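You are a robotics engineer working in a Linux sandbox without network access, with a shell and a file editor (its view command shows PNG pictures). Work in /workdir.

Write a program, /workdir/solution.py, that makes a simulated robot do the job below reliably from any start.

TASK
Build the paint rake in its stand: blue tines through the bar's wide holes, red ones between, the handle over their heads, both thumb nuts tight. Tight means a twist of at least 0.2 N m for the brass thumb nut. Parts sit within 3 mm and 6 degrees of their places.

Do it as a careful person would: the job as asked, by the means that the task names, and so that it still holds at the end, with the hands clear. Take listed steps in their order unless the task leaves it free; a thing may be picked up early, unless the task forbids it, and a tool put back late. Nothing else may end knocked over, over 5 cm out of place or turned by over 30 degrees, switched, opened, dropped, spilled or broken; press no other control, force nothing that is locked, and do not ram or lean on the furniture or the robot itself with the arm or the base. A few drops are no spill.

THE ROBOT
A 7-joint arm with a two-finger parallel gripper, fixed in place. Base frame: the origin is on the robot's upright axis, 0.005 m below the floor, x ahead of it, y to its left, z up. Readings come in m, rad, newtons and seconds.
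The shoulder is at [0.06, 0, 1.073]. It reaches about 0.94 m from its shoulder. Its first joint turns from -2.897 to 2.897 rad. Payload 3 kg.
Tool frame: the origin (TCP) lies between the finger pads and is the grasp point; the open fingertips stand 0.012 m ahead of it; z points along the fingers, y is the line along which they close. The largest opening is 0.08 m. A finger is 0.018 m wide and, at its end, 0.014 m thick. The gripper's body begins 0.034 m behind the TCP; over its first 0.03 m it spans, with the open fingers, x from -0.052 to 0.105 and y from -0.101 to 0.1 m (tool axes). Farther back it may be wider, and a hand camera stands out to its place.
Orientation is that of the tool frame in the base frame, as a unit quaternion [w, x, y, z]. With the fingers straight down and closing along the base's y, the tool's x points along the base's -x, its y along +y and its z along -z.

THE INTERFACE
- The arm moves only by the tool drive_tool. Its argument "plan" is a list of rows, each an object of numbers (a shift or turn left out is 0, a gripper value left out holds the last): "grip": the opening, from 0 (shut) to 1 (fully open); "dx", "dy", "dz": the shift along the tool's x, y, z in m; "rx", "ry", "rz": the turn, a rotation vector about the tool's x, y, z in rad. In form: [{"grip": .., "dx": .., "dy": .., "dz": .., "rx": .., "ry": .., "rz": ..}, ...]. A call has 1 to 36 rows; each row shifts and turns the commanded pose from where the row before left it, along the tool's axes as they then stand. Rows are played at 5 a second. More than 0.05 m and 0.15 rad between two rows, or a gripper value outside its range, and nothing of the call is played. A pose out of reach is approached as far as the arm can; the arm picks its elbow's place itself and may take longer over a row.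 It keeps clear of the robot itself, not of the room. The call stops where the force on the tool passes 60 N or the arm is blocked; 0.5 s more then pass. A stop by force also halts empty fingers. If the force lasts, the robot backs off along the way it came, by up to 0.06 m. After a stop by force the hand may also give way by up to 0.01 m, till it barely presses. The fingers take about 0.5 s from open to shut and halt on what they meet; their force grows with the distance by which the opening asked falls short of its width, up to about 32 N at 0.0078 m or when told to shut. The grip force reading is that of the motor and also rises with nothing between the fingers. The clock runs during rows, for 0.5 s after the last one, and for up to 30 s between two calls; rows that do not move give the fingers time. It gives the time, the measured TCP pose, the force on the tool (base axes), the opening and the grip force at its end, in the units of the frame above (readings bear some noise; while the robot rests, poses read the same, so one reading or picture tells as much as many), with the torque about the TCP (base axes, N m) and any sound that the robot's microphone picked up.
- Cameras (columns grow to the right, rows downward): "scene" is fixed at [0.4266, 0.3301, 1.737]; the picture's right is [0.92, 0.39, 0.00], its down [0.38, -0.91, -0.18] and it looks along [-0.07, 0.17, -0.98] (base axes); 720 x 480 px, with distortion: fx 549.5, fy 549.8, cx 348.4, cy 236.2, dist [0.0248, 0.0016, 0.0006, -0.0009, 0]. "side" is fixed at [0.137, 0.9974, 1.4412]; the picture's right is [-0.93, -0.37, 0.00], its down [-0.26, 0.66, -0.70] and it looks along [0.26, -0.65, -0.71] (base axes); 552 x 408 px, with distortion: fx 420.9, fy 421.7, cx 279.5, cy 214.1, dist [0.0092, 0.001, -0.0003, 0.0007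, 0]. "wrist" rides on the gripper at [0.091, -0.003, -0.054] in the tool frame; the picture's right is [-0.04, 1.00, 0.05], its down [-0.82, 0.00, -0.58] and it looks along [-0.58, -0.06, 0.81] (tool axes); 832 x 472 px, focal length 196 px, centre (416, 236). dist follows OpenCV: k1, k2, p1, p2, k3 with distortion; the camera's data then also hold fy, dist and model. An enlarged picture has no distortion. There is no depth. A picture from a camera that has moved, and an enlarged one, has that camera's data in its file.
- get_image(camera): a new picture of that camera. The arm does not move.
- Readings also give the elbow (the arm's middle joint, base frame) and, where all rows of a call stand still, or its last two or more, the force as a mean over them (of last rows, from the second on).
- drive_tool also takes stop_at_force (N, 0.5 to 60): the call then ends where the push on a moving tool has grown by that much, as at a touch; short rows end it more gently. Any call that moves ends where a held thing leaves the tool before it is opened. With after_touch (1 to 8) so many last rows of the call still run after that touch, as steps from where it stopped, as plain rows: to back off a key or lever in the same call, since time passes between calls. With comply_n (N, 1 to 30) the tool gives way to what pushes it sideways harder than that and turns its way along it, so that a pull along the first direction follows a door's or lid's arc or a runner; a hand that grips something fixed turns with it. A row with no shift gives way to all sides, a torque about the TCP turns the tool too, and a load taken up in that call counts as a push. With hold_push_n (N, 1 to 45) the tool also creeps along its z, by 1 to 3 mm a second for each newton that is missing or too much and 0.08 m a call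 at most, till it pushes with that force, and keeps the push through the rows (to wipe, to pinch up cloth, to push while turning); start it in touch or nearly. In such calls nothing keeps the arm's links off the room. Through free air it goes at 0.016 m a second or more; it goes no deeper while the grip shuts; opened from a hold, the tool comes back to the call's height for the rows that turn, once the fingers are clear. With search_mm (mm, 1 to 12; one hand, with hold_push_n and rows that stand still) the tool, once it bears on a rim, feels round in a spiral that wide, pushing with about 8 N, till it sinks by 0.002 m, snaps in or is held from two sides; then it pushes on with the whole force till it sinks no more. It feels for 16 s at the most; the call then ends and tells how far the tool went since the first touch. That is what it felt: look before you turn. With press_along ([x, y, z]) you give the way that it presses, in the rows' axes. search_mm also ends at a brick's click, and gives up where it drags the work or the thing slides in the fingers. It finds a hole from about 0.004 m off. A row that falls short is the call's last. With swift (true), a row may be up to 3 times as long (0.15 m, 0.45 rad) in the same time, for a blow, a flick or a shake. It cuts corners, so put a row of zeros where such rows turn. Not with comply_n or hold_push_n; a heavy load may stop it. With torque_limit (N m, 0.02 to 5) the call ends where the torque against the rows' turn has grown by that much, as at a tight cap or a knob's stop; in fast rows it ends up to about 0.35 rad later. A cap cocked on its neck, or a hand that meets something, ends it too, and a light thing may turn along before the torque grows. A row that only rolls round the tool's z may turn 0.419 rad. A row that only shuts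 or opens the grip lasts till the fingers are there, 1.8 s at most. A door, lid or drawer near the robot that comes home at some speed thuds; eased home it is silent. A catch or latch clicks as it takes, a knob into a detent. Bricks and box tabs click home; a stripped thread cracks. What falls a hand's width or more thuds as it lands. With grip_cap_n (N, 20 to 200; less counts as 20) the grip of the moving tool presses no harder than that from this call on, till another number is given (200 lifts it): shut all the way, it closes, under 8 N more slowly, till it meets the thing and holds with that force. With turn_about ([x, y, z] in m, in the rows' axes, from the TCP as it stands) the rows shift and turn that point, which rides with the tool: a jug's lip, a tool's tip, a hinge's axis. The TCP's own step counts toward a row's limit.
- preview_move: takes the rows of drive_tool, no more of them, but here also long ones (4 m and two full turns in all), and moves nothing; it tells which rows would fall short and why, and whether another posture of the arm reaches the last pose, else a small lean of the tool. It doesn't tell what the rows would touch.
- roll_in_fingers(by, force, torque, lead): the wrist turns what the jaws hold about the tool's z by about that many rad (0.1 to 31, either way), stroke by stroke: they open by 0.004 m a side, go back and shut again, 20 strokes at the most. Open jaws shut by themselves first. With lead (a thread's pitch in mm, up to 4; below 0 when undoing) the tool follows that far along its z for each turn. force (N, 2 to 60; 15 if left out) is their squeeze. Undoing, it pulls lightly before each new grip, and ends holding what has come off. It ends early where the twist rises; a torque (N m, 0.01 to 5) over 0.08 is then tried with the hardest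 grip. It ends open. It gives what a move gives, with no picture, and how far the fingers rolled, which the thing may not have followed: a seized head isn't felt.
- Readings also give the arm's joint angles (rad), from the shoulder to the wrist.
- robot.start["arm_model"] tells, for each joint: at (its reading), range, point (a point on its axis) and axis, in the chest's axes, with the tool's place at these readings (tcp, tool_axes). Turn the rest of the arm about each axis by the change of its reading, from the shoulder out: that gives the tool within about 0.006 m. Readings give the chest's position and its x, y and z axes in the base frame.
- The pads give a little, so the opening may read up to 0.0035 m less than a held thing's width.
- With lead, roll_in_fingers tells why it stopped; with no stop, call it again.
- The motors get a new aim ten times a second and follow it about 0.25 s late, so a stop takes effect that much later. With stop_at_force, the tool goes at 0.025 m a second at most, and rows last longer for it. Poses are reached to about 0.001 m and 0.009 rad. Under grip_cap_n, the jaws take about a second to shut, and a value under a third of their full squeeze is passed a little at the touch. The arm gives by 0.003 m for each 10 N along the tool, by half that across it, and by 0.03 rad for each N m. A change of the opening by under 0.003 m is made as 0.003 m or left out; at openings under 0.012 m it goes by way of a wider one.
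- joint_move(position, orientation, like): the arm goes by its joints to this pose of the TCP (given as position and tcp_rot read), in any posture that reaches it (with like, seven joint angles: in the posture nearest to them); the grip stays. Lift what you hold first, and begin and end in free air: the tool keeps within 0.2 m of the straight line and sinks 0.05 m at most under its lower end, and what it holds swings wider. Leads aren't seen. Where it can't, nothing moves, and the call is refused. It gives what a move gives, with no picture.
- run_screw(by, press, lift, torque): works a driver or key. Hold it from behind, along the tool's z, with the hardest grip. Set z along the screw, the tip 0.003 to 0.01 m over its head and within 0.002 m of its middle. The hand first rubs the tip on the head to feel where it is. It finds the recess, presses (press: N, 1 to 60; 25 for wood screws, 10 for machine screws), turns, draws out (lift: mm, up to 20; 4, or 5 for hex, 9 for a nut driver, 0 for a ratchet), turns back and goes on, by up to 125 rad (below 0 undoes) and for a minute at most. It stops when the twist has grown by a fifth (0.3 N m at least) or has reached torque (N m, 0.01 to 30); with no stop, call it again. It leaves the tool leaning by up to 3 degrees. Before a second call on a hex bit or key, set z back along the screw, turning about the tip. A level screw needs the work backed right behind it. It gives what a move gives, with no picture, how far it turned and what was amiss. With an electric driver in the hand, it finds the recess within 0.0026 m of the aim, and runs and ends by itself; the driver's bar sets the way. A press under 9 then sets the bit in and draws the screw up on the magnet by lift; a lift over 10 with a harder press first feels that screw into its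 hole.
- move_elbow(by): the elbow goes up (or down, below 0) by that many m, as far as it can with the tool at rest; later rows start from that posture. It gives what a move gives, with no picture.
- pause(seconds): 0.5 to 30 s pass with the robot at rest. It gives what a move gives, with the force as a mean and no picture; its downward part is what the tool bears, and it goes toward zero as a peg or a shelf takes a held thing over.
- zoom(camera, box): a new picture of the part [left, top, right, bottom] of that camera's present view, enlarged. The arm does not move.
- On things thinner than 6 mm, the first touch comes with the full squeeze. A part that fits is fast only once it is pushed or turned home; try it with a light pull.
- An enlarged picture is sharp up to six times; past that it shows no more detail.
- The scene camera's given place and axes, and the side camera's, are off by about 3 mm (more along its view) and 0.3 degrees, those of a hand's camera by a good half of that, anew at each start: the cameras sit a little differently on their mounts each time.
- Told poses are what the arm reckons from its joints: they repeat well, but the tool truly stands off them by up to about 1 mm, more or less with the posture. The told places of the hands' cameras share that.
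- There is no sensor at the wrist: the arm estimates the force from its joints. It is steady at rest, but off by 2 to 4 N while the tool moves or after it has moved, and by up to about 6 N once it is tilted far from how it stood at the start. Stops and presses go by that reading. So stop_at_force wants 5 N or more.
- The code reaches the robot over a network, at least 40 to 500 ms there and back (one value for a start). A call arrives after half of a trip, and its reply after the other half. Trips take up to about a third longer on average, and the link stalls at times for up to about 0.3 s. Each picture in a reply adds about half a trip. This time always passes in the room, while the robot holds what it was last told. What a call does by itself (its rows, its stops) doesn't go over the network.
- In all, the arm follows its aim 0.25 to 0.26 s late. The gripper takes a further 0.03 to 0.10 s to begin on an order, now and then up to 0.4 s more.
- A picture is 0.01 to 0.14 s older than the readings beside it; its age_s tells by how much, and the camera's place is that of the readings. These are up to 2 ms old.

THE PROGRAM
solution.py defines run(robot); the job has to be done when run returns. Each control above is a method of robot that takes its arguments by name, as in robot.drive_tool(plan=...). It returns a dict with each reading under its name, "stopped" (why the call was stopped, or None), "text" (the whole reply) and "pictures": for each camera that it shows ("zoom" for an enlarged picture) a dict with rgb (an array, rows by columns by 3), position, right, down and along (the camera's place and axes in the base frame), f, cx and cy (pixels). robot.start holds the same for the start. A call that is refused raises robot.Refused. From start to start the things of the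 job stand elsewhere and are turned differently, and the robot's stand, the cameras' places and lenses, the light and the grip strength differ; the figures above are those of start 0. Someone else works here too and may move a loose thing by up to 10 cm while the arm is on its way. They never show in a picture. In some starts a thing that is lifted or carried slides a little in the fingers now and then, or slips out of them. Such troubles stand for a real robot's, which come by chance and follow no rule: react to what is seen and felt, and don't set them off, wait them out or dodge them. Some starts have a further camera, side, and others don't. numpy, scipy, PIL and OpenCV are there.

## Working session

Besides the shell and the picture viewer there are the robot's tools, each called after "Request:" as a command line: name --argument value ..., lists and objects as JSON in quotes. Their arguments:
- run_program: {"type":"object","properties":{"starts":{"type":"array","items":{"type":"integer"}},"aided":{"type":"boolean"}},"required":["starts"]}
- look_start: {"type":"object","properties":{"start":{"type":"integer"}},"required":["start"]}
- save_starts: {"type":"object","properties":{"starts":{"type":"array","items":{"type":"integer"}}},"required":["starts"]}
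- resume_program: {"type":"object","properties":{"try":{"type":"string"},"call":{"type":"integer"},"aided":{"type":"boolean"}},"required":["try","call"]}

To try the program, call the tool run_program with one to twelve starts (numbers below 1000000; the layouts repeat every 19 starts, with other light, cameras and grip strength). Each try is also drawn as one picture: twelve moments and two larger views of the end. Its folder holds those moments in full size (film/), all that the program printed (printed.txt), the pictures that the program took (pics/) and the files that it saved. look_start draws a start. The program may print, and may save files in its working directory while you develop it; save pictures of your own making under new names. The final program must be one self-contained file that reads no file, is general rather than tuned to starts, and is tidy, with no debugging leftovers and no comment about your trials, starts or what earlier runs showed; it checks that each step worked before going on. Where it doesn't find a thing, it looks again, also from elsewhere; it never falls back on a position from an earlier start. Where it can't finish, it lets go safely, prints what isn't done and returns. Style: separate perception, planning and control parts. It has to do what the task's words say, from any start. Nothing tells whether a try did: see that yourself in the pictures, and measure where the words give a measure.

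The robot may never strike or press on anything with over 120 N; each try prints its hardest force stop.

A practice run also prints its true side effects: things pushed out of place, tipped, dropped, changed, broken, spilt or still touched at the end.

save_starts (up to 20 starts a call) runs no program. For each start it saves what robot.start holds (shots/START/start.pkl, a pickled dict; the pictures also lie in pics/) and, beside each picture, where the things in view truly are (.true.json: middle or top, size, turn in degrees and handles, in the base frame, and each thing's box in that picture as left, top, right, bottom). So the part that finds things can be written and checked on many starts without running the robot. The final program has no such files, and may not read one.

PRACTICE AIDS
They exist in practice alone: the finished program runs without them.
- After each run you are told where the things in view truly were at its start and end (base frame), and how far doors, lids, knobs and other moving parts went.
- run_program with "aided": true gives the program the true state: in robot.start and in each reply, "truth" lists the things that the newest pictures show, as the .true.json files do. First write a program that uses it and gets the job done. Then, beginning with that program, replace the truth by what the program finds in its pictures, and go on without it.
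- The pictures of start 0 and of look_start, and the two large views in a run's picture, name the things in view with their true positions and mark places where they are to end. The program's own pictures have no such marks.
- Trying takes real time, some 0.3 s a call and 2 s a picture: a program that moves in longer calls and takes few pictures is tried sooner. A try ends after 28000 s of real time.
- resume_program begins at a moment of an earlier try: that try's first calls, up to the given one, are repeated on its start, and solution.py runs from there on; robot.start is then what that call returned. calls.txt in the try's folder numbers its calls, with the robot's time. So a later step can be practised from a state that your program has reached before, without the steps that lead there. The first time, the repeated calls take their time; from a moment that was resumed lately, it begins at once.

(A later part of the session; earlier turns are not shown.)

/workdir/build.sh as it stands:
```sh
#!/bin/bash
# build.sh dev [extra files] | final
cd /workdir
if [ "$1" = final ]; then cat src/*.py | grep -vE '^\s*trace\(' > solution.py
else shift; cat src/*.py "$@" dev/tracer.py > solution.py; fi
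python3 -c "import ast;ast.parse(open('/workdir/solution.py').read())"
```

View /workdir/runs/036_start135/film.png

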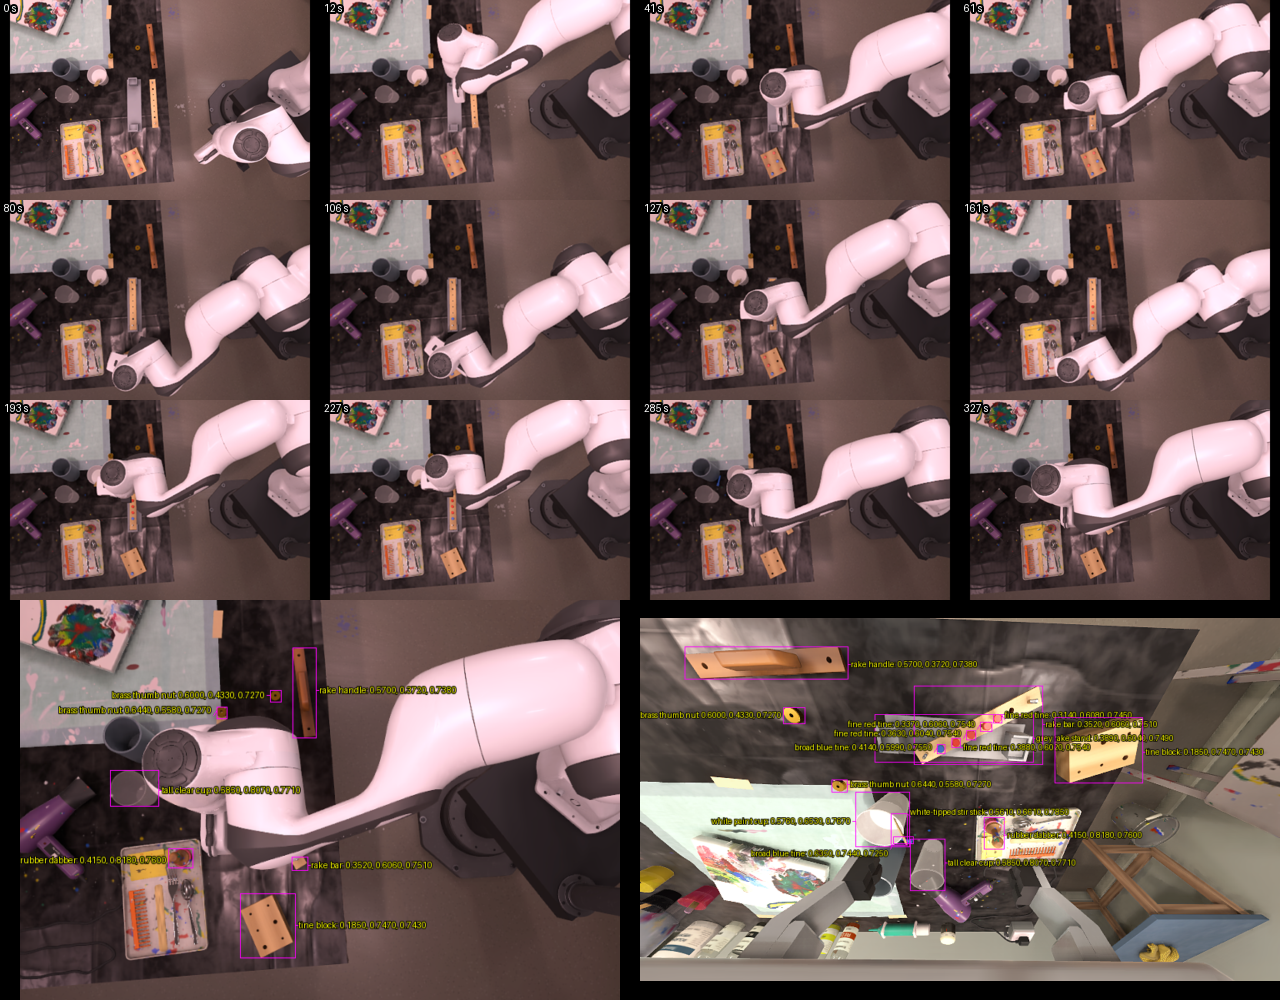

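```bash
cd /workdir && cp solution.py dev/final_036.py; sed -n 125,165p runs/036_start135/calls.txt | cut -c1-220; ls runs/036_start135/pics/*.png | xargs -n1 basename | tr '\n' ' '
```

```text
125 185.1 s drive_tool
126 185.2 s zoom
127 187.5 s drive_tool
128 188.5 s drive_tool
129 189.9 s drive_tool
130 193.4 s drive_tool
131 196.4 s drive_tool
132 196.5 s zoom
133 197.8 s drive_tool
134 199.0 s drive_tool
135 200.2 s drive_tool
136 203.4 s drive_tool
137 204.7 s drive_tool
138 207.3 s drive_tool
139 208.3 s drive_tool
140 209.5 s drive_tool
141 209.6 s zoom
142 210.7 s drive_tool
143 213.5 s drive_tool
144 215.8 s drive_tool
145 215.9 s zoom
146 218.2 s drive_tool
147 219.2 s drive_tool
148 220.7 s drive_tool
149 223.9 s drive_tool
150 226.1 s drive_tool
151 226.2 s zoom
152 227.4 s drive_tool
153 230.7 s drive_tool
154 231.9 s drive_tool
155 234.5 s drive_tool
156 235.5 s drive_tool
157 236.7 s drive_tool
158 236.7 s zoom
159 237.8 s drive_tool
160 241.6 s drive_tool
161 241.7 s zoom
162 243.3 s drive_tool
163 243.4 s zoom
164 245.3 s drive_tool
165 245.4 s zoom
000_scene.png 000_side.png 000_wrist.png 002_wrist.png 003_scene.png 005_wrist.png 008_zoom.png 010_zoom.png 012_zoom.png 015_zoom.png 017_zoom.png 020_zoom.png 022_zoom.png 025_zoom.png 027_wrist.png 029_wrist.png 032_wrist.png 034_zoom.png 037_zoom.png 041_wrist.png 046_wrist.png 058_zoom.png 061_zoom.png 062_zoom.png 064_zoom.png 068_zoom.png 075_zoom.png 085_zoom.png 090_zoom.png 097_zoom.png 105_zoom.png 110_zoom.png 118_zoom.png 127_zoom.png 131_zoom.png 138_zoom.png 146_zoom.png 151_zoom.png 158_zoom.png 168_zoom.png 173_zoom.png 179_zoom.png 187_zoom.png 191_zoom.png 193_zoom.png 195_zoom.png 197_zoom.png 201_zoom.png 203_zoom.png 206_zoom.png 208_zoom.png 212_zoom.png 214_zoom.png 216_zoom.png 218_zoom.png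 221_zoom.png 223_zoom.png 227_zoom.png 229_zoom.png 231_zoom.png 233_zoom.png 238_zoom.png 240_zoom.png 242_zoom.png 244_zoom.png 248_zoom.png 250_zoom.png 253_zoom.png 255_zoom.png 259_zoom.png 261_zoom.png 263_zoom.png 265_zoom.png 270_zoom.png 272_zoom.png 274_zoom.png 276_zoom.png 
```

```bash
cd /workdir && cat mont.py; python3 - <<'EOF'
import cv2,numpy as np
d='/workdir/runs/036_start135/pics/'
ims=[]
for n in ('168','173','179','187','191','193'):
    im=cv2.resize(cv2.imread(d+n+'_zoom.png'),(780,442));cv2.putText(im,n,(5,25),0,.8,(0,255,255),2);ims.append(im)
cv2.imwrite('/workdir/v/m1.png',np.vstack([np.hstack(ims[k:k+2]) for k in (0,2,4)]))
EOF
cat resume.py; cat dev/resume_extra.py
```

```text
import sys,cv2,numpy as np
def mont(files,out,cols,w):
    ims=[cv2.imread(f) if isinstance(f,str) else f for f in files]
    ims=[cv2.resize(i,(w,int(i.shape[0]*w/i.shape[1])),interpolation=cv2.INTER_AREA if i.shape[1]>w else cv2.INTER_CUBIC) for i in ims]
    h=max(i.shape[0] for i in ims)
    rows=(len(ims)+cols-1)//cols
    M=np.zeros((rows*h,cols*w,3),np.uint8)
    for k,i in enumerate(ims):
        M[(k//cols)*h:(k//cols)*h+i.shape[0],(k%cols)*w:(k%cols+1)*w]=i
    cv2.imwrite(out,M)
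if __name__=='__main__':
    mont(sys.argv[4:],sys.argv[1],int(sys.argv[2]),int(sys.argv[3]))
# resume.py RUN 'step name prefix' : builds a solution.py that goes on from that step of an earlier try
import sys,re,glob,os
d=glob.glob(f"/workdir/runs/{sys.argv[1].replace('_','_start')}")[0]
a=sys.argv[2]
m=re.search(r'^(STEP|AGAIN) (.*?) at call (%s) '%a if a.isdigit() else r'^(STEP) (%s.*?) at call (\d+)'%re.escape(a),open(d+'/log.txt').read(),re.M)
again,name,call=m.group(1)=='AGAIN',m.group(2),int(m.group(3))
n=int(sys.argv[3]) if len(sys.argv)>3 else 99
open('/workdir/dev/resume_extra.py','w').write(f'''

_CALL0 = {call}
def run(robot):
    job = Job(Robot(robot))
    j, b, job.robot.mount_error, job.robot.grip, job.robot.aim = {open(d+f'/state_{call}.txt').read()}
    vars(job).update(j); vars(job.bench).update(b)
    if 'before' in globals(): before(job)
    steps = job.steps()
    steps = steps[[n for n, _ in steps].index({name!r}):][:{n}]
    first = steps[0][1]
    def step():
        job.again = job.again or {again}
        first()
    left = job.work([({name!r}, step)] + steps[1:])
    job.withdraw()
    print('left', [n for n, _ in left])
''')
os.system('/workdir/build.sh dev /workdir/dev/resume_extra.py '+' '.join(sys.argv[4:]));print(os.path.basename(d),call)


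_CALL0 = 357
def run(robot):
    job = Job(Robot(robot))
    j, b, job.robot.mount_error, job.robot.grip, job.robot.aim = ({'blocked':[],'again':True},{'table':np.float64(878.1926537739988),'scale':np.array([1.0943533649905748, 1.0943533649905748, 1.1893634349062854]).reshape((3,)),'middle':np.array([427.3973619553173, 474.66653234345176, 877.7147528787796]).reshape((3,)),'seen':{'stand':[],'handle':[],'block':[Part(SHAPES['block'],Pose(np.array([[-0.7047066122268705, -0.7094988306429598, 0.0], [0.7094988306429598, -0.7047066122268704, 0.0], [0.0, 0.0, 0.9999999999999999]]).reshape((3, 3)),np.array([234.02608774991225, 659.0721803580749, 877.7539259489943]).reshape((3,))),np.array([1.0943533649905748, 1.0943533649905748, 1.1893634349062854]).reshape((3,)))],'nut':[Part(SHAPES['nut'],Pose(np.array([[-0.8687885457304497, -0.4951832618410786, 0.0], [0.4951832618410786, -0.8687885457304497, 0.0], [0.0, 0.0, 0.9999999999999994]]).reshape((3, 3)),np.array([580.6435364625298, 452.23282652284394, 878.1926537739988]).reshape((3,))),np.array([1.0943533649905748, 1.0943533649905748, 1.1893634349062854]).reshape((3,)))],'bar':[],'blue':[],'red':[]},'bar':Part(SHAPES['bar'],Pose(np.array([[-0.7558223303578937, -0.6547767596153383, 0.0], [0.6547767596153383, -0.7558223303578937, 0.0], [0.0, 0.0, 1.0]]).reshape((3, 3)),np.array([427.00091320831524, 475.7911385580093, 943.1660188764156]).reshape((3,))),np.array([1.0943533649905748, 1.0943533649905748, 1.1893634349062854]).reshape((3,))),'stand':Part(SHAPES['stand'],Pose(np.array([[-0.7565482352395565, -0.6539378928888523, 0.0], [0.6539378928888523, -0.7565482352395567, 0.0], [0.0, 0.0, 1.0]]).reshape((3, 3)),np.array([427.3133762909525, 475.1116103506112, 877.6958963874313]).reshape((3,))),np.array([1.0943533649905748, 1.0943533649905748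, 1.1893634349062854]).reshape((3,))),'fitted':[('head',(70,0,14,),),('head',(42,0,14,),),('head',(14,0,14,),),('head',(-14,0,14,),),('head',(-42,0,14,),),('head',(-70,0,14,),),('handle',(0,0,26,),),('nut',(-100,0,34,),)],'load':None,'grip':Pose(np.array([[0.6948632931681935, 0.0, -0.7191418523542161], [-0.0, 1.0, -0.0], [0.7191418523542161, 0.0, 0.6948632931681935]]).reshape((3, 3)),np.array([1.0061680124180157, -0.0, -0.5787289624071263]).reshape((3,))),'stock':{(-40, -22, 50):None,(-40, 22, 50):None,(0, -22, 50):None,(0, 22, 50):None,(40, -22, 50):None,(40, 22, 50):None},'clutter':np.array([[428.0, 676.0, 908.0], [428.0, 680.0, 908.0], [428.0, 680.0, 912.0], [428.0, 684.0, 908.0], [428.0, 684.0, 912.0], [428.0, 684.0, 964.0], [428.0, 688.0, 908.0], [428.0, 688.0, 964.0], [432.0, 672.0, 908.0], [432.0, 672.0, 912.0], [432.0, 672.0, 920.0], [432.0, 676.0, 908.0], [432.0, 676.0, 912.0], [432.0, 676.0, 920.0], [432.0, 676.0, 964.0], [432.0, 676.0, 968.0], [432.0, 680.0, 908.0], [432.0, 680.0, 912.0], [432.0, 680.0, 920.0], [432.0, 680.0, 964.0], [432.0, 680.0, 968.0], [432.0, 684.0, 912.0], [432.0, 684.0, 920.0], [432.0, 684.0, 964.0], [432.0, 684.0, 968.0], [432.0, 688.0, 912.0], [432.0, 688.0, 964.0], [432.0, 688.0, 968.0], [432.0, 692.0, 912.0], [432.0, 692.0, 964.0], [436.0, 672.0, 908.0], [436.0, 672.0, 912.0], [436.0, 672.0, 920.0], [436.0, 672.0, 964.0], [436.0, 672.0, 968.0], [436.0, 672.0, 972.0], [436.0, 676.0, 912.0], [436.0, 676.0, 920.0], [436.0, 676.0, 960.0], [436.0, 676.0, 964.0], [436.0, 676.0, 968.0], [436.0, 676.0, 972.0], [436.0, 680.0, 920.0], [436.0, 680.0, 968.0], [436.0, 680.0, 972.0], [436.0, 684.0, 920.0], [436.0, 684.0, 968.0], [436.0, 684.0, 972.0], [436.0, 688.0, 972.0], [440.0, 668.0, 960.0], [440.0, 672.0, 908.0], [440.0, 672.0, 912.0], [440.0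, 672.0, 920.0], [440.0, 672.0, 952.0], [440.0, 672.0, 960.0], [440.0, 672.0, 964.0], [440.0, 672.0, 972.0], [440.0, 676.0, 908.0], [440.0, 676.0, 912.0], [440.0, 676.0, 920.0], [440.0, 676.0, 952.0], [440.0, 676.0, 960.0], [440.0, 676.0, 964.0], [440.0, 676.0, 968.0], [440.0, 676.0, 972.0], [440.0, 680.0, 920.0], [440.0, 680.0, 924.0], [440.0, 680.0, 960.0], [440.0, 680.0, 968.0], [440.0, 680.0, 972.0], [440.0, 684.0, 972.0], [440.0, 688.0, 968.0], [440.0, 688.0, 972.0], [440.0, 692.0, 968.0], [440.0, 692.0, 972.0], [444.0, 672.0, 908.0], [444.0, 672.0, 912.0], [444.0, 672.0, 920.0], [444.0, 672.0, 952.0], [444.0, 672.0, 960.0], [444.0, 676.0, 908.0], [444.0, 676.0, 912.0], [444.0, 676.0, 920.0], [444.0, 676.0, 952.0], [444.0, 676.0, 960.0], [444.0, 676.0, 968.0], [444.0, 680.0, 920.0], [444.0, 680.0, 924.0], [444.0, 680.0, 952.0], [444.0, 680.0, 960.0], [444.0, 680.0, 964.0], [444.0, 680.0, 968.0], [444.0, 684.0, 960.0], [444.0, 684.0, 968.0], [444.0, 688.0, 968.0], [444.0, 688.0, 972.0], [444.0, 692.0, 968.0], [444.0, 692.0, 972.0], [448.0, 676.0, 908.0], [448.0, 676.0, 912.0], [448.0, 676.0, 920.0], [448.0, 676.0, 960.0], [448.0, 680.0, 908.0], [448.0, 680.0, 912.0], [448.0, 680.0, 920.0], [448.0, 680.0, 960.0], [448.0, 680.0, 964.0], [448.0, 684.0, 960.0], [448.0, 684.0, 964.0], [448.0, 684.0, 968.0], [448.0, 688.0, 964.0], [448.0, 688.0, 968.0], [448.0, 692.0, 968.0], [452.0, 676.0, 960.0], [452.0, 676.0, 964.0], [452.0, 680.0, 908.0], [452.0, 680.0, 912.0], [452.0, 680.0, 960.0], [452.0, 680.0, 964.0], [452.0, 684.0, 912.0], [452.0, 684.0, 964.0], [452.0, 688.0, 964.0], [452.0, 688.0, 968.0], [452.0, 692.0, 964.0], [452.0, 692.0, 968.0], [456.0, 676.0, 960.0], [456.0, 676.0, 964.0], [456.0, 680.0, 960.0], [456.0, 680.0, 964.0], [456.0, 684.0, 964.0], [456.0, 688.0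, 964.0], [580.0, 616.0, 1008.0], [580.0, 620.0, 1008.0], [584.0, 612.0, 1004.0], [584.0, 616.0, 1004.0], [584.0, 616.0, 1008.0], [584.0, 620.0, 1008.0], [584.0, 624.0, 1008.0], [584.0, 628.0, 1008.0], [584.0, 628.0, 1012.0], [588.0, 568.0, 972.0], [588.0, 568.0, 980.0], [588.0, 572.0, 980.0], [588.0, 612.0, 1004.0], [588.0, 616.0, 1004.0], [588.0, 620.0, 1008.0], [588.0, 624.0, 1008.0], [588.0, 628.0, 1008.0], [588.0, 628.0, 1012.0], [592.0, 564.0, 972.0], [592.0, 564.0, 980.0], [592.0, 564.0, 988.0], [592.0, 568.0, 964.0], [592.0, 568.0, 968.0], [592.0, 568.0, 972.0], [592.0, 568.0, 980.0], [592.0, 572.0, 960.0], [592.0, 572.0, 964.0], [592.0, 572.0, 980.0], [592.0, 576.0, 960.0], [592.0, 616.0, 1000.0], [592.0, 620.0, 1004.0], [592.0, 624.0, 1004.0], [592.0, 624.0, 1008.0], [592.0, 628.0, 1008.0], [592.0, 632.0, 1008.0], [592.0, 636.0, 1008.0], [596.0, 556.0, 972.0], [596.0, 560.0, 964.0], [596.0, 560.0, 968.0], [596.0, 560.0, 972.0], [596.0, 560.0, 980.0], [596.0, 560.0, 988.0], [596.0, 564.0, 960.0], [596.0, 564.0, 964.0], [596.0, 564.0, 968.0], [596.0, 564.0, 972.0], [596.0, 564.0, 980.0], [596.0, 564.0, 984.0], [596.0, 564.0, 988.0], [596.0, 568.0, 960.0], [596.0, 568.0, 964.0], [596.0, 568.0, 968.0], [596.0, 568.0, 972.0], [596.0, 568.0, 980.0], [596.0, 568.0, 984.0], [596.0, 572.0, 964.0], [596.0, 572.0, 980.0], [596.0, 576.0, 960.0], [596.0, 596.0, 968.0], [596.0, 600.0, 972.0], [596.0, 604.0, 972.0], [596.0, 608.0, 972.0], [596.0, 612.0, 972.0], [596.0, 616.0, 972.0], [596.0, 620.0, 1000.0], [596.0, 624.0, 1000.0], [596.0, 624.0, 1004.0], [596.0, 628.0, 1004.0], [596.0, 628.0, 1008.0], [596.0, 632.0, 1008.0], [596.0, 636.0, 1008.0], [600.0, 556.0, 972.0], [600.0, 556.0, 980.0], [600.0, 556.0, 988.0], [600.0, 560.0, 964.0], [600.0, 560.0, 968.0], [600.0, 560.0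, 972.0], [600.0, 560.0, 980.0], [600.0, 560.0, 984.0], [600.0, 560.0, 988.0], [600.0, 564.0, 960.0], [600.0, 564.0, 964.0], [600.0, 564.0, 980.0], [600.0, 564.0, 984.0], [600.0, 564.0, 988.0], [600.0, 568.0, 980.0], [600.0, 592.0, 968.0], [600.0, 596.0, 968.0], [600.0, 600.0, 968.0], [600.0, 600.0, 972.0], [600.0, 604.0, 972.0], [600.0, 608.0, 972.0], [600.0, 608.0, 980.0], [600.0, 612.0, 972.0], [600.0, 612.0, 980.0], [600.0, 616.0, 972.0], [600.0, 620.0, 972.0], [600.0, 620.0, 992.0], [600.0, 624.0, 1000.0], [600.0, 628.0, 1000.0], [600.0, 628.0, 1004.0], [600.0, 632.0, 1008.0], [600.0, 636.0, 1008.0], [604.0, 552.0, 972.0], [604.0, 552.0, 988.0], [604.0, 556.0, 972.0], [604.0, 556.0, 980.0], [604.0, 556.0, 984.0], [604.0, 556.0, 988.0], [604.0, 560.0, 964.0], [604.0, 560.0, 972.0], [604.0, 560.0, 980.0], [604.0, 560.0, 988.0], [604.0, 564.0, 980.0], [604.0, 596.0, 968.0], [604.0, 600.0, 968.0], [604.0, 604.0, 968.0], [604.0, 604.0, 972.0], [604.0, 608.0, 972.0], [604.0, 608.0, 980.0], [604.0, 612.0, 928.0], [604.0, 612.0, 972.0], [604.0, 612.0, 980.0], [604.0, 616.0, 924.0], [604.0, 616.0, 928.0], [604.0, 616.0, 972.0], [604.0, 620.0, 924.0], [604.0, 620.0, 972.0], [604.0, 628.0, 1000.0], [608.0, 552.0, 972.0], [608.0, 552.0, 980.0], [608.0, 556.0, 964.0], [608.0, 556.0, 972.0], [608.0, 556.0, 980.0], [608.0, 560.0, 964.0], [608.0, 596.0, 964.0], [608.0, 600.0, 964.0], [608.0, 600.0, 968.0], [608.0, 604.0, 968.0], [608.0, 604.0, 972.0], [608.0, 608.0, 932.0], [608.0, 608.0, 968.0], [608.0, 608.0, 972.0], [608.0, 612.0, 924.0], [608.0, 612.0, 928.0], [608.0, 612.0, 932.0], [608.0, 612.0, 972.0], [608.0, 612.0, 980.0], [608.0, 616.0, 920.0], [608.0, 616.0, 924.0], [608.0, 616.0, 928.0], [608.0, 616.0, 932.0], [608.0, 616.0, 980.0], [608.0, 620.0, 920.0], [608.0, 620.0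, 928.0], [608.0, 620.0, 932.0], [608.0, 620.0, 980.0], [612.0, 552.0, 972.0], [612.0, 552.0, 980.0], [612.0, 556.0, 964.0], [612.0, 556.0, 972.0], [612.0, 600.0, 964.0], [612.0, 604.0, 964.0], [612.0, 608.0, 968.0], [612.0, 616.0, 920.0], [612.0, 616.0, 932.0], [612.0, 620.0, 972.0], [616.0, 600.0, 960.0], [616.0, 604.0, 960.0], [616.0, 608.0, 960.0], [616.0, 608.0, 964.0], [616.0, 612.0, 964.0], [616.0, 624.0, 972.0], [620.0, 604.0, 960.0], [620.0, 608.0, 960.0], [620.0, 612.0, 960.0], [620.0, 616.0, 964.0], [620.0, 616.0, 968.0], [620.0, 624.0, 968.0], [620.0, 628.0, 972.0], [620.0, 632.0, 972.0], [624.0, 604.0, 952.0], [624.0, 608.0, 952.0], [624.0, 612.0, 960.0], [624.0, 616.0, 960.0], [624.0, 616.0, 968.0], [624.0, 620.0, 968.0], [624.0, 624.0, 968.0], [624.0, 628.0, 968.0], [624.0, 628.0, 972.0], [624.0, 632.0, 972.0], [628.0, 608.0, 952.0], [628.0, 612.0, 952.0], [628.0, 620.0, 964.0], [628.0, 624.0, 964.0], [628.0, 628.0, 964.0], [628.0, 628.0, 968.0], [628.0, 632.0, 968.0], [628.0, 632.0, 972.0], [628.0, 636.0, 972.0], [628.0, 936.0, 912.0], [628.0, 940.0, 912.0], [628.0, 944.0, 912.0], [628.0, 952.0, 912.0], [632.0, 624.0, 964.0], [632.0, 628.0, 964.0], [632.0, 628.0, 968.0], [632.0, 632.0, 968.0], [632.0, 928.0, 912.0], [632.0, 932.0, 912.0], [632.0, 936.0, 908.0], [632.0, 936.0, 912.0], [632.0, 940.0, 908.0], [632.0, 940.0, 912.0], [632.0, 944.0, 912.0], [632.0, 948.0, 912.0], [632.0, 952.0, 912.0], [632.0, 956.0, 912.0], [636.0, 628.0, 960.0], [636.0, 632.0, 964.0], [636.0, 632.0, 968.0], [636.0, 928.0, 912.0], [636.0, 932.0, 912.0], [636.0, 936.0, 912.0], [636.0, 940.0, 912.0], [636.0, 944.0, 912.0], [636.0, 948.0, 912.0], [636.0, 952.0, 912.0], [636.0, 956.0, 912.0], [640.0, 628.0, 960.0], [640.0, 632.0, 960.0], [640.0, 928.0, 908.0], [640.0, 944.0, 912.0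], [640.0, 948.0, 912.0], [640.0, 952.0, 912.0], [648.0, 612.0, 940.0], [648.0, 616.0, 940.0], [648.0, 620.0, 940.0], [652.0, 612.0, 940.0], [652.0, 616.0, 940.0], [652.0, 620.0, 940.0], [652.0, 1336.0, 928.0], [652.0, 1340.0, 932.0], [656.0, 612.0, 940.0], [656.0, 616.0, 940.0], [656.0, 952.0, 920.0], [656.0, 956.0, 920.0], [656.0, 1336.0, 928.0], [656.0, 1336.0, 932.0], [656.0, 1344.0, 928.0], [656.0, 1344.0, 932.0], [656.0, 1348.0, 932.0], [660.0, 948.0, 920.0], [660.0, 956.0, 920.0], [660.0, 960.0, 920.0], [660.0, 1336.0, 932.0], [660.0, 1344.0, 928.0], [660.0, 1344.0, 932.0], [664.0, 948.0, 920.0], [664.0, 952.0, 920.0], [664.0, 952.0, 924.0], [664.0, 956.0, 920.0], [664.0, 956.0, 924.0], [664.0, 960.0, 920.0], [664.0, 960.0, 924.0], [664.0, 964.0, 920.0], [664.0, 964.0, 924.0], [664.0, 1340.0, 928.0], [664.0, 1344.0, 932.0], [664.0, 1352.0, 932.0], [668.0, 944.0, 920.0], [668.0, 948.0, 920.0], [668.0, 952.0, 920.0], [668.0, 956.0, 920.0], [668.0, 956.0, 928.0], [668.0, 960.0, 928.0], [668.0, 964.0, 924.0], [672.0, 948.0, 920.0], [672.0, 952.0, 928.0], [672.0, 960.0, 928.0], [672.0, 964.0, 928.0], [672.0, 968.0, 924.0], [672.0, 1348.0, 928.0], [672.0, 1356.0, 928.0], [676.0, 956.0, 928.0], [676.0, 960.0, 928.0], [676.0, 964.0, 924.0], [676.0, 964.0, 928.0], [676.0, 968.0, 928.0], [676.0, 1356.0, 928.0], [680.0, 956.0, 928.0], [680.0, 960.0, 924.0], [680.0, 960.0, 928.0], [680.0, 968.0, 928.0], [680.0, 972.0, 928.0], [680.0, 1348.0, 932.0], [680.0, 1356.0, 932.0], [680.0, 1364.0, 932.0], [684.0, 960.0, 928.0], [684.0, 964.0, 928.0], [684.0, 972.0, 928.0], [684.0, 976.0, 928.0], [684.0, 1336.0, 948.0], [684.0, 1340.0, 952.0], [684.0, 1348.0, 948.0], [684.0, 1348.0, 952.0], [684.0, 1352.0, 928.0], [684.0, 1356.0, 932.0], [684.0, 1356.0, 944.0], [684.0, 1364.0, 932.0],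 [688.0, 956.0, 928.0], [688.0, 964.0, 924.0], [688.0, 964.0, 928.0], [688.0, 968.0, 928.0], [688.0, 972.0, 928.0], [688.0, 976.0, 928.0], [688.0, 980.0, 928.0], [688.0, 1336.0, 944.0], [688.0, 1336.0, 948.0], [688.0, 1336.0, 952.0], [688.0, 1344.0, 932.0], [688.0, 1344.0, 944.0], [688.0, 1348.0, 948.0], [688.0, 1348.0, 952.0], [688.0, 1352.0, 928.0], [688.0, 1352.0, 932.0], [688.0, 1356.0, 940.0], [688.0, 1356.0, 944.0], [688.0, 1356.0, 952.0], [688.0, 1360.0, 928.0], [688.0, 1364.0, 932.0], [688.0, 1364.0, 940.0], [692.0, 956.0, 928.0], [692.0, 960.0, 924.0], [692.0, 960.0, 928.0], [692.0, 964.0,< truncated 132953 characters >0, 980.0], [1684.0, 224.0, 988.0], [1684.0, 224.0, 992.0], [1684.0, 228.0, 952.0], [1684.0, 228.0, 960.0], [1684.0, 228.0, 964.0], [1684.0, 228.0, 968.0], [1684.0, 228.0, 984.0], [1684.0, 228.0, 988.0], [1684.0, 232.0, 948.0], [1684.0, 232.0, 952.0], [1684.0, 232.0, 964.0], [1684.0, 232.0, 972.0], [1684.0, 232.0, 980.0], [1684.0, 232.0, 984.0], [1684.0, 236.0, 948.0], [1684.0, 236.0, 960.0], [1684.0, 236.0, 964.0], [1684.0, 236.0, 968.0], [1684.0, 236.0, 972.0], [1684.0, 240.0, 952.0], [1684.0, 240.0, 968.0], [1684.0, 240.0, 980.0], [1684.0, 244.0, 920.0], [1684.0, 248.0, 912.0], [1684.0, 248.0, 924.0], [1684.0, 252.0, 912.0], [1684.0, 252.0, 920.0], [1684.0, 256.0, 920.0], [1684.0, 260.0, 924.0], [1684.0, 268.0, 928.0], [1684.0, 272.0, 924.0], [1684.0, 404.0, 948.0], [1684.0, 412.0, 948.0], [1684.0, 416.0, 944.0], [1684.0, 420.0, 928.0], [1684.0, 424.0, 908.0], [1684.0, 424.0, 924.0], [1684.0, 428.0, 912.0], [1684.0, 428.0, 920.0], [1684.0, 428.0, 928.0], [1684.0, 432.0, 908.0], [1684.0, 432.0, 920.0], [1684.0, 432.0, 924.0], [1684.0, 432.0, 928.0], [1684.0, 436.0, 912.0], [1684.0, 440.0, 932.0], [1684.0, 440.0, 940.0], [1684.0, 444.0, 932.0], [1684.0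, 452.0, 940.0], [1688.0, 212.0, 952.0], [1688.0, 216.0, 960.0], [1688.0, 216.0, 980.0], [1688.0, 216.0, 988.0], [1688.0, 216.0, 992.0], [1688.0, 220.0, 952.0], [1688.0, 220.0, 960.0], [1688.0, 220.0, 964.0], [1688.0, 220.0, 968.0], [1688.0, 220.0, 972.0], [1688.0, 220.0, 984.0], [1688.0, 220.0, 988.0], [1688.0, 224.0, 948.0], [1688.0, 224.0, 952.0], [1688.0, 224.0, 964.0], [1688.0, 224.0, 980.0], [1688.0, 224.0, 984.0], [1688.0, 224.0, 992.0], [1688.0, 228.0, 948.0], [1688.0, 228.0, 960.0], [1688.0, 228.0, 964.0], [1688.0, 228.0, 968.0], [1688.0, 228.0, 972.0], [1688.0, 228.0, 980.0], [1688.0, 228.0, 988.0], [1688.0, 232.0, 948.0], [1688.0, 232.0, 952.0], [1688.0, 232.0, 968.0], [1688.0, 232.0, 984.0], [1688.0, 236.0, 948.0], [1688.0, 236.0, 952.0], [1688.0, 236.0, 960.0], [1688.0, 236.0, 964.0], [1688.0, 236.0, 968.0], [1688.0, 236.0, 972.0], [1688.0, 236.0, 980.0], [1688.0, 236.0, 984.0], [1688.0, 240.0, 960.0], [1688.0, 240.0, 968.0], [1688.0, 244.0, 912.0], [1688.0, 248.0, 912.0], [1688.0, 248.0, 920.0], [1688.0, 252.0, 920.0], [1688.0, 420.0, 924.0], [1688.0, 424.0, 908.0], [1688.0, 424.0, 920.0], [1688.0, 424.0, 928.0], [1688.0, 428.0, 908.0], [1688.0, 428.0, 912.0], [1688.0, 428.0, 924.0], [1688.0, 432.0, 920.0], [1688.0, 432.0, 928.0], [1688.0, 436.0, 912.0], [1688.0, 436.0, 932.0], [1688.0, 440.0, 908.0], [1688.0, 440.0, 920.0], [1688.0, 440.0, 940.0], [1688.0, 444.0, 932.0], [1688.0, 448.0, 940.0], [1692.0, 212.0, 952.0], [1692.0, 212.0, 960.0], [1692.0, 212.0, 988.0], [1692.0, 216.0, 952.0], [1692.0, 216.0, 964.0], [1692.0, 216.0, 968.0], [1692.0, 220.0, 952.0], [1692.0, 220.0, 960.0], [1692.0, 220.0, 964.0], [1692.0, 220.0, 972.0], [1692.0, 220.0, 980.0], [1692.0, 220.0, 988.0], [1692.0, 220.0, 992.0], [1692.0, 224.0, 960.0], [1692.0, 224.0, 968.0], [1692.0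, 224.0, 984.0], [1692.0, 224.0, 988.0], [1692.0, 228.0, 948.0], [1692.0, 228.0, 952.0], [1692.0, 228.0, 964.0], [1692.0, 228.0, 972.0], [1692.0, 228.0, 980.0], [1692.0, 228.0, 984.0], [1692.0, 228.0, 992.0], [1692.0, 232.0, 948.0], [1692.0, 232.0, 960.0], [1692.0, 232.0, 964.0], [1692.0, 232.0, 972.0], [1692.0, 236.0, 952.0], [1692.0, 236.0, 960.0], [1692.0, 236.0, 968.0], [1692.0, 236.0, 980.0], [1692.0, 236.0, 984.0], [1692.0, 240.0, 948.0], [1692.0, 240.0, 960.0], [1692.0, 240.0, 972.0], [1692.0, 244.0, 912.0], [1692.0, 244.0, 920.0], [1692.0, 248.0, 912.0], [1692.0, 252.0, 920.0], [1692.0, 420.0, 924.0], [1692.0, 424.0, 912.0], [1692.0, 424.0, 928.0], [1692.0, 428.0, 920.0], [1692.0, 428.0, 924.0], [1692.0, 432.0, 912.0], [1692.0, 432.0, 924.0], [1692.0, 436.0, 908.0], [1692.0, 436.0, 920.0], [1692.0, 440.0, 912.0], [1692.0, 440.0, 928.0], [1692.0, 444.0, 940.0], [1692.0, 448.0, 932.0], [1696.0, 212.0, 960.0], [1696.0, 216.0, 952.0], [1696.0, 216.0, 960.0], [1696.0, 216.0, 968.0], [1696.0, 216.0, 972.0], [1696.0, 220.0, 952.0], [1696.0, 220.0, 964.0], [1696.0, 220.0, 968.0], [1696.0, 220.0, 980.0], [1696.0, 220.0, 984.0], [1696.0, 224.0, 948.0], [1696.0, 224.0, 960.0], [1696.0, 224.0, 964.0], [1696.0, 224.0, 968.0], [1696.0, 224.0, 972.0], [1696.0, 224.0, 980.0], [1696.0, 224.0, 992.0], [1696.0, 228.0, 948.0], [1696.0, 228.0, 952.0], [1696.0, 228.0, 960.0], [1696.0, 228.0, 984.0], [1696.0, 232.0, 952.0], [1696.0, 232.0, 972.0], [1696.0, 232.0, 980.0], [1696.0, 232.0, 984.0], [1696.0, 236.0, 948.0], [1696.0, 236.0, 960.0], [1696.0, 236.0, 972.0], [1696.0, 240.0, 964.0], [1696.0, 240.0, 968.0], [1696.0, 240.0, 980.0], [1696.0, 244.0, 912.0], [1696.0, 244.0, 920.0], [1696.0, 248.0, 920.0], [1696.0, 420.0, 928.0], [1696.0, 424.0, 924.0], [1696.0, 428.0, 908.0], [1696.0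, 428.0, 912.0], [1696.0, 428.0, 920.0], [1696.0, 432.0, 908.0], [1696.0, 432.0, 924.0], [1696.0, 436.0, 920.0], [1696.0, 440.0, 912.0], [1696.0, 440.0, 932.0], [1700.0, 204.0, 980.0], [1700.0, 208.0, 984.0], [1700.0, 212.0, 952.0], [1700.0, 212.0, 968.0], [1700.0, 216.0, 960.0], [1700.0, 216.0, 972.0], [1700.0, 216.0, 980.0], [1700.0, 220.0, 960.0], [1700.0, 220.0, 968.0], [1700.0, 220.0, 984.0], [1700.0, 220.0, 992.0], [1700.0, 224.0, 952.0], [1700.0, 224.0, 960.0], [1700.0, 224.0, 972.0], [1700.0, 224.0, 980.0], [1700.0, 224.0, 984.0], [1700.0, 228.0, 960.0], [1700.0, 228.0, 972.0], [1700.0, 232.0, 952.0], [1700.0, 232.0, 960.0], [1700.0, 232.0, 972.0], [1700.0, 232.0, 980.0], [1700.0, 232.0, 984.0], [1700.0, 236.0, 948.0], [1700.0, 236.0, 952.0], [1700.0, 236.0, 964.0], [1700.0, 236.0, 968.0], [1700.0, 432.0, 920.0], [1700.0, 436.0, 912.0], [1704.0, 200.0, 972.0], [1704.0, 204.0, 980.0], [1704.0, 208.0, 968.0], [1704.0, 212.0, 960.0], [1704.0, 212.0, 972.0], [1704.0, 216.0, 964.0], [1704.0, 216.0, 968.0], [1704.0, 216.0, 972.0], [1704.0, 216.0, 980.0], [1704.0, 220.0, 960.0], [1704.0, 220.0, 972.0], [1704.0, 220.0, 980.0], [1704.0, 224.0, 952.0], [1704.0, 224.0, 960.0], [1704.0, 224.0, 984.0], [1704.0, 228.0, 952.0], [1704.0, 228.0, 980.0], [1704.0, 232.0, 952.0], [1704.0, 236.0, 952.0], [1708.0, 200.0, 968.0], [1708.0, 204.0, 972.0], [1708.0, 204.0, 980.0], [1708.0, 208.0, 968.0], [1708.0, 208.0, 972.0], [1708.0, 208.0, 980.0], [1708.0, 208.0, 984.0], [1708.0, 212.0, 960.0], [1708.0, 212.0, 964.0], [1708.0, 212.0, 972.0], [1708.0, 212.0, 980.0], [1708.0, 216.0, 968.0], [1708.0, 216.0, 972.0], [1708.0, 216.0, 980.0], [1708.0, 220.0, 952.0], [1708.0, 220.0, 980.0], [1708.0, 228.0, 980.0], [1712.0, 200.0, 968.0], [1712.0, 200.0, 972.0], [1712.0, 204.0, 968.0], [1712.0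, 204.0, 980.0], [1712.0, 208.0, 960.0], [1712.0, 208.0, 972.0], [1712.0, 212.0, 964.0], [1712.0, 212.0, 968.0], [1716.0, 196.0, 968.0], [1716.0, 200.0, 972.0], [1716.0, 200.0, 980.0], [1716.0, 204.0, 952.0], [1716.0, 204.0, 960.0], [1716.0, 204.0, 968.0], [1716.0, 204.0, 972.0], [1716.0, 208.0, 964.0], [1716.0, 208.0, 968.0], [1716.0, 476.0, 928.0], [1720.0, 196.0, 968.0], [1720.0, 200.0, 952.0], [1720.0, 200.0, 964.0], [1720.0, 200.0, 968.0], [1720.0, 204.0, 960.0], [1720.0, 204.0, 972.0], [1720.0, 208.0, 964.0], [1720.0, 208.0, 968.0], [1720.0, 208.0, 972.0], [1720.0, 480.0, 928.0], [1724.0, 196.0, 964.0], [1724.0, 200.0, 948.0], [1724.0, 200.0, 952.0], [1724.0, 200.0, 960.0], [1724.0, 200.0, 964.0], [1724.0, 200.0, 968.0], [1724.0, 200.0, 972.0], [1724.0, 204.0, 964.0], [1724.0, 204.0, 968.0], [1724.0, 204.0, 980.0], [1724.0, 208.0, 960.0], [1724.0, 208.0, 972.0], [1724.0, 480.0, 920.0], [1724.0, 480.0, 928.0], [1728.0, 192.0, 964.0], [1728.0, 196.0, 952.0], [1728.0, 196.0, 964.0], [1728.0, 196.0, 968.0], [1728.0, 200.0, 948.0], [1728.0, 200.0, 952.0], [1728.0, 200.0, 960.0], [1728.0, 200.0, 964.0], [1728.0, 204.0, 952.0], [1728.0, 204.0, 960.0], [1728.0, 204.0, 968.0], [1728.0, 204.0, 972.0], [1728.0, 476.0, 928.0], [1728.0, 480.0, 924.0], [1732.0, 192.0, 952.0], [1732.0, 192.0, 964.0], [1732.0, 196.0, 952.0], [1732.0, 196.0, 960.0], [1732.0, 196.0, 964.0], [1732.0, 200.0, 952.0], [1732.0, 200.0, 968.0], [1732.0, 204.0, 960.0], [1732.0, 204.0, 972.0], [1732.0, 476.0, 928.0], [1732.0, 484.0, 920.0], [1736.0, 192.0, 952.0], [1736.0, 192.0, 960.0], [1736.0, 196.0, 952.0], [1736.0, 200.0, 960.0], [1736.0, 480.0, 920.0], [1736.0, 480.0, 928.0], [1736.0, 484.0, 912.0], [1740.0, 192.0, 960.0], [1740.0, 196.0, 952.0], [1740.0, 200.0, 960.0], [1740.0, 480.0, 912.0], [1740.0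, 480.0, 928.0], [1740.0, 488.0, 920.0], [1744.0, 192.0, 952.0], [1744.0, 196.0, 960.0], [1932.0, 232.0, 992.0], [1936.0, 220.0, 988.0], [1936.0, 224.0, 984.0], [1936.0, 228.0, 992.0], [1936.0, 236.0, 992.0], [1940.0, 220.0, 984.0], [1940.0, 228.0, 992.0], [1944.0, 220.0, 984.0], [1944.0, 224.0, 988.0], [1944.0, 224.0, 992.0], [1944.0, 228.0, 984.0], [1944.0, 232.0, 988.0], [1944.0, 232.0, 992.0], [1948.0, 216.0, 984.0], [1948.0, 220.0, 988.0], [1948.0, 224.0, 984.0], [1948.0, 228.0, 988.0], [1948.0, 232.0, 992.0], [1952.0, 220.0, 984.0], [1952.0, 220.0, 988.0], [1952.0, 224.0, 988.0], [1952.0, 228.0, 992.0], [1956.0, 216.0, 988.0], [1956.0, 220.0, 984.0], [1956.0, 224.0, 988.0], [1956.0, 228.0, 992.0], [1960.0, 220.0, 988.0], [1960.0, 228.0, 984.0], [1964.0, 224.0, 984.0], [1964.0, 324.0, 984.0], [1964.0, 332.0, 988.0], [1968.0, 316.0, 984.0], [1968.0, 324.0, 992.0], [1968.0, 328.0, 988.0], [1972.0, 312.0, 992.0], [1972.0, 316.0, 988.0], [1972.0, 320.0, 992.0], [1972.0, 324.0, 984.0], [1972.0, 328.0, 988.0], [1972.0, 328.0, 992.0], [1972.0, 332.0, 984.0], [1976.0, 308.0, 988.0], [1976.0, 312.0, 984.0], [1976.0, 312.0, 992.0], [1976.0, 316.0, 988.0], [1976.0, 320.0, 984.0], [1976.0, 320.0, 992.0], [1976.0, 324.0, 988.0], [1976.0, 328.0, 984.0], [1976.0, 336.0, 988.0], [1980.0, 312.0, 988.0], [1980.0, 320.0, 984.0], [1980.0, 328.0, 992.0], [1980.0, 332.0, 988.0], [1980.0, 336.0, 992.0], [1984.0, 312.0, 988.0], [1984.0, 316.0, 984.0], [1984.0, 316.0, 992.0], [1984.0, 320.0, 988.0], [1984.0, 324.0, 992.0], [1984.0, 328.0, 984.0], [1984.0, 328.0, 988.0], [1984.0, 332.0, 992.0], [1984.0, 336.0, 984.0], [1984.0, 340.0, 988.0], [1988.0, 312.0, 992.0], [1988.0, 320.0, 988.0], [1988.0, 324.0, 984.0], [1988.0, 324.0, 992.0], [1988.0, 328.0, 988.0], [1988.0, 332.0, 984.0], [1992.0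, 312.0, 984.0], [1992.0, 316.0, 988.0], [1992.0, 320.0, 984.0], [1992.0, 332.0, 992.0], [1992.0, 336.0, 988.0], [1996.0, 312.0, 984.0], [1996.0, 316.0, 988.0], [1996.0, 320.0, 984.0], [1996.0, 320.0, 992.0], [1996.0, 324.0, 988.0], [1996.0, 328.0, 992.0], [1996.0, 332.0, 988.0], [2000.0, 316.0, 992.0], [2000.0, 324.0, 988.0], [2000.0, 324.0, 992.0], [2000.0, 332.0, 988.0], [2004.0, 316.0, 984.0], [2004.0, 316.0, 992.0], [2004.0, 332.0, 992.0], [2008.0, 324.0, 992.0], [2008.0, 328.0, 988.0]]).reshape((6513, 3)),'spots':[np.array([413.6420188929393, 367.25874806595255, 878.2079420857109]).reshape((3,)),np.array([383.4181929899394, 390.78727808657317, 878.2079420857109]).reshape((3,)),np.array([353.19436708693956, 414.31580810719373, 878.2079420857109]).reshape((3,)),np.array([322.97054118393976, 437.8443381278143, 878.2079420857109]).reshape((3,)),np.array([292.74671528093995, 461.37286814843486, 878.2079420857109]).reshape((3,)),np.array([262.5228893779401, 484.9013981690554, 878.2079420857109]).reshape((3,)),np.array([232.29906347494025, 508.42992818967605, 878.2079420857109]).reshape((3,)),np.array([415.705320352296, 383.36991570757743, 878.1339637046711]).reshape((3,)),np.array([390.0150683347461, 403.36916622510495, 878.1339637046711]).reshape((3,)),np.array([364.3248163171962, 423.36841674263246, 878.1339637046711]).reshape((3,)),np.array([338.6345642996464, 443.3676672601599, 878.1339637046711]).reshape((3,)),np.array([312.9443122820966, 463.3669177776874, 878.1339637046711]).reshape((3,)),np.array([287.2540602645467, 483.3661682952149, 878.1339637046711]).reshape((3,)),np.array([261.5638082469968, 503.3654188127424, 878.1339637046711]).reshape((3,)),np.array([417.7686218116527, 399.4810833492023, 878.0599853236315]).reshape((3,)),np.array([396.6119436795528, 415.95105436363673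, 878.0599853236315]).reshape((3,)),np.array([375.4552655474529, 432.42102537807114, 878.0599853236315]).reshape((3,)),np.array([354.29858741535304, 448.89099639250554, 878.0599853236315]).reshape((3,)),np.array([333.14190928325314, 465.36096740693995, 878.0599853236315]).reshape((3,)),np.array([311.98523115115324, 481.8309384213743, 878.0599853236315]).reshape((3,)),np.array([290.82855301905334, 498.30090943580876, 878.0599853236315]).reshape((3,)),np.array([668.4828784001721, 95.68474783465726, 877.3490358055672]).reshape((3,)),np.array([639.4592244638619, 120.67872489576925, 877.3490358055672]).reshape((3,)),np.array([610.4355705275517, 145.67270195688124, 877.3490358055672]).reshape((3,)),np.array([581.4119165912415, 170.66667901799323, 877.3490358055672]).reshape((3,)),np.array([552.3882626549313, 195.66065607910522, 877.3490358055672]).reshape((3,)),np.array([523.3646087186211, 220.65463314021721, 877.3490358055672]).reshape((3,)),np.array([494.34095478231086, 245.6486102013292, 877.3490358055672]).reshape((3,)),np.array([632.3200509334439, 152.53201551097644, 877.403893366549]).reshape((3,)),np.array([607.6499450875802, 173.7768960129216, 877.403893366549]).reshape((3,)),np.array([582.9798392417165, 195.02177651486681, 877.403893366549]).reshape((3,)),np.array([558.3097333958528, 216.26665701681202, 877.403893366549]).reshape((3,)),np.array([533.6396275499892, 237.5115375187572, 877.403893366549]).reshape((3,)),np.array([508.9695217041255, 258.7564180207024, 877.403893366549]).reshape((3,)),np.array([484.29941585826185, 280.0012985226476, 877.403893366549]).reshape((3,)),np.array([596.1572234667157, 209.37928318729558, 877.4587509275309]).reshape((3,)),np.array([575.8406657112986, 226.875067130074, 877.4587509275309]).reshape((3,)),np.array([555.5241079558814, 244.3708510728524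, 877.4587509275309]).reshape((3,)),np.array([535.2075502004642, 261.8666350156308, 877.4587509275309]).reshape((3,)),np.array([514.8909924450471, 279.3624189584092, 877.4587509275309]).reshape((3,)),np.array([494.5744346896299, 296.8582029011876, 877.4587509275309]).reshape((3,)),np.array([474.2578769342128, 314.35398684396597, 877.4587509275309]).reshape((3,))]},np.array([-0.7617925525259265, -1.5838803076555845, -0.4492164753158844, -0.0037125212152525565, 0.0013563047097148362, -0.000664112304955143]).reshape((6,)),0,Pose(np.array([[-0.6116159123291175, 0.49640999406494973, -0.6160382241210831], [0.3413712963388532, 0.8680280645941285, 0.3605453052154503], [0.7137167602219749, 0.010217478622828633, -0.7003598998435304]]).reshape((3, 3)),np.array([580.9, 452.0, 1043.7]).reshape((3,))),)
    vars(job).update(j); vars(job.bench).update(b)
    if 'before' in globals(): before(job)
    steps = job.steps()
    steps = steps[[n for n, _ in steps].index('the second nut'):][:1]
    first = steps[0][1]
    def step():
        job.again = job.again or True
        first()
    left = job.work([('the second nut', step)] + steps[1:])
    job.withdraw()
    print('left', [n for n, _ in left])
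```

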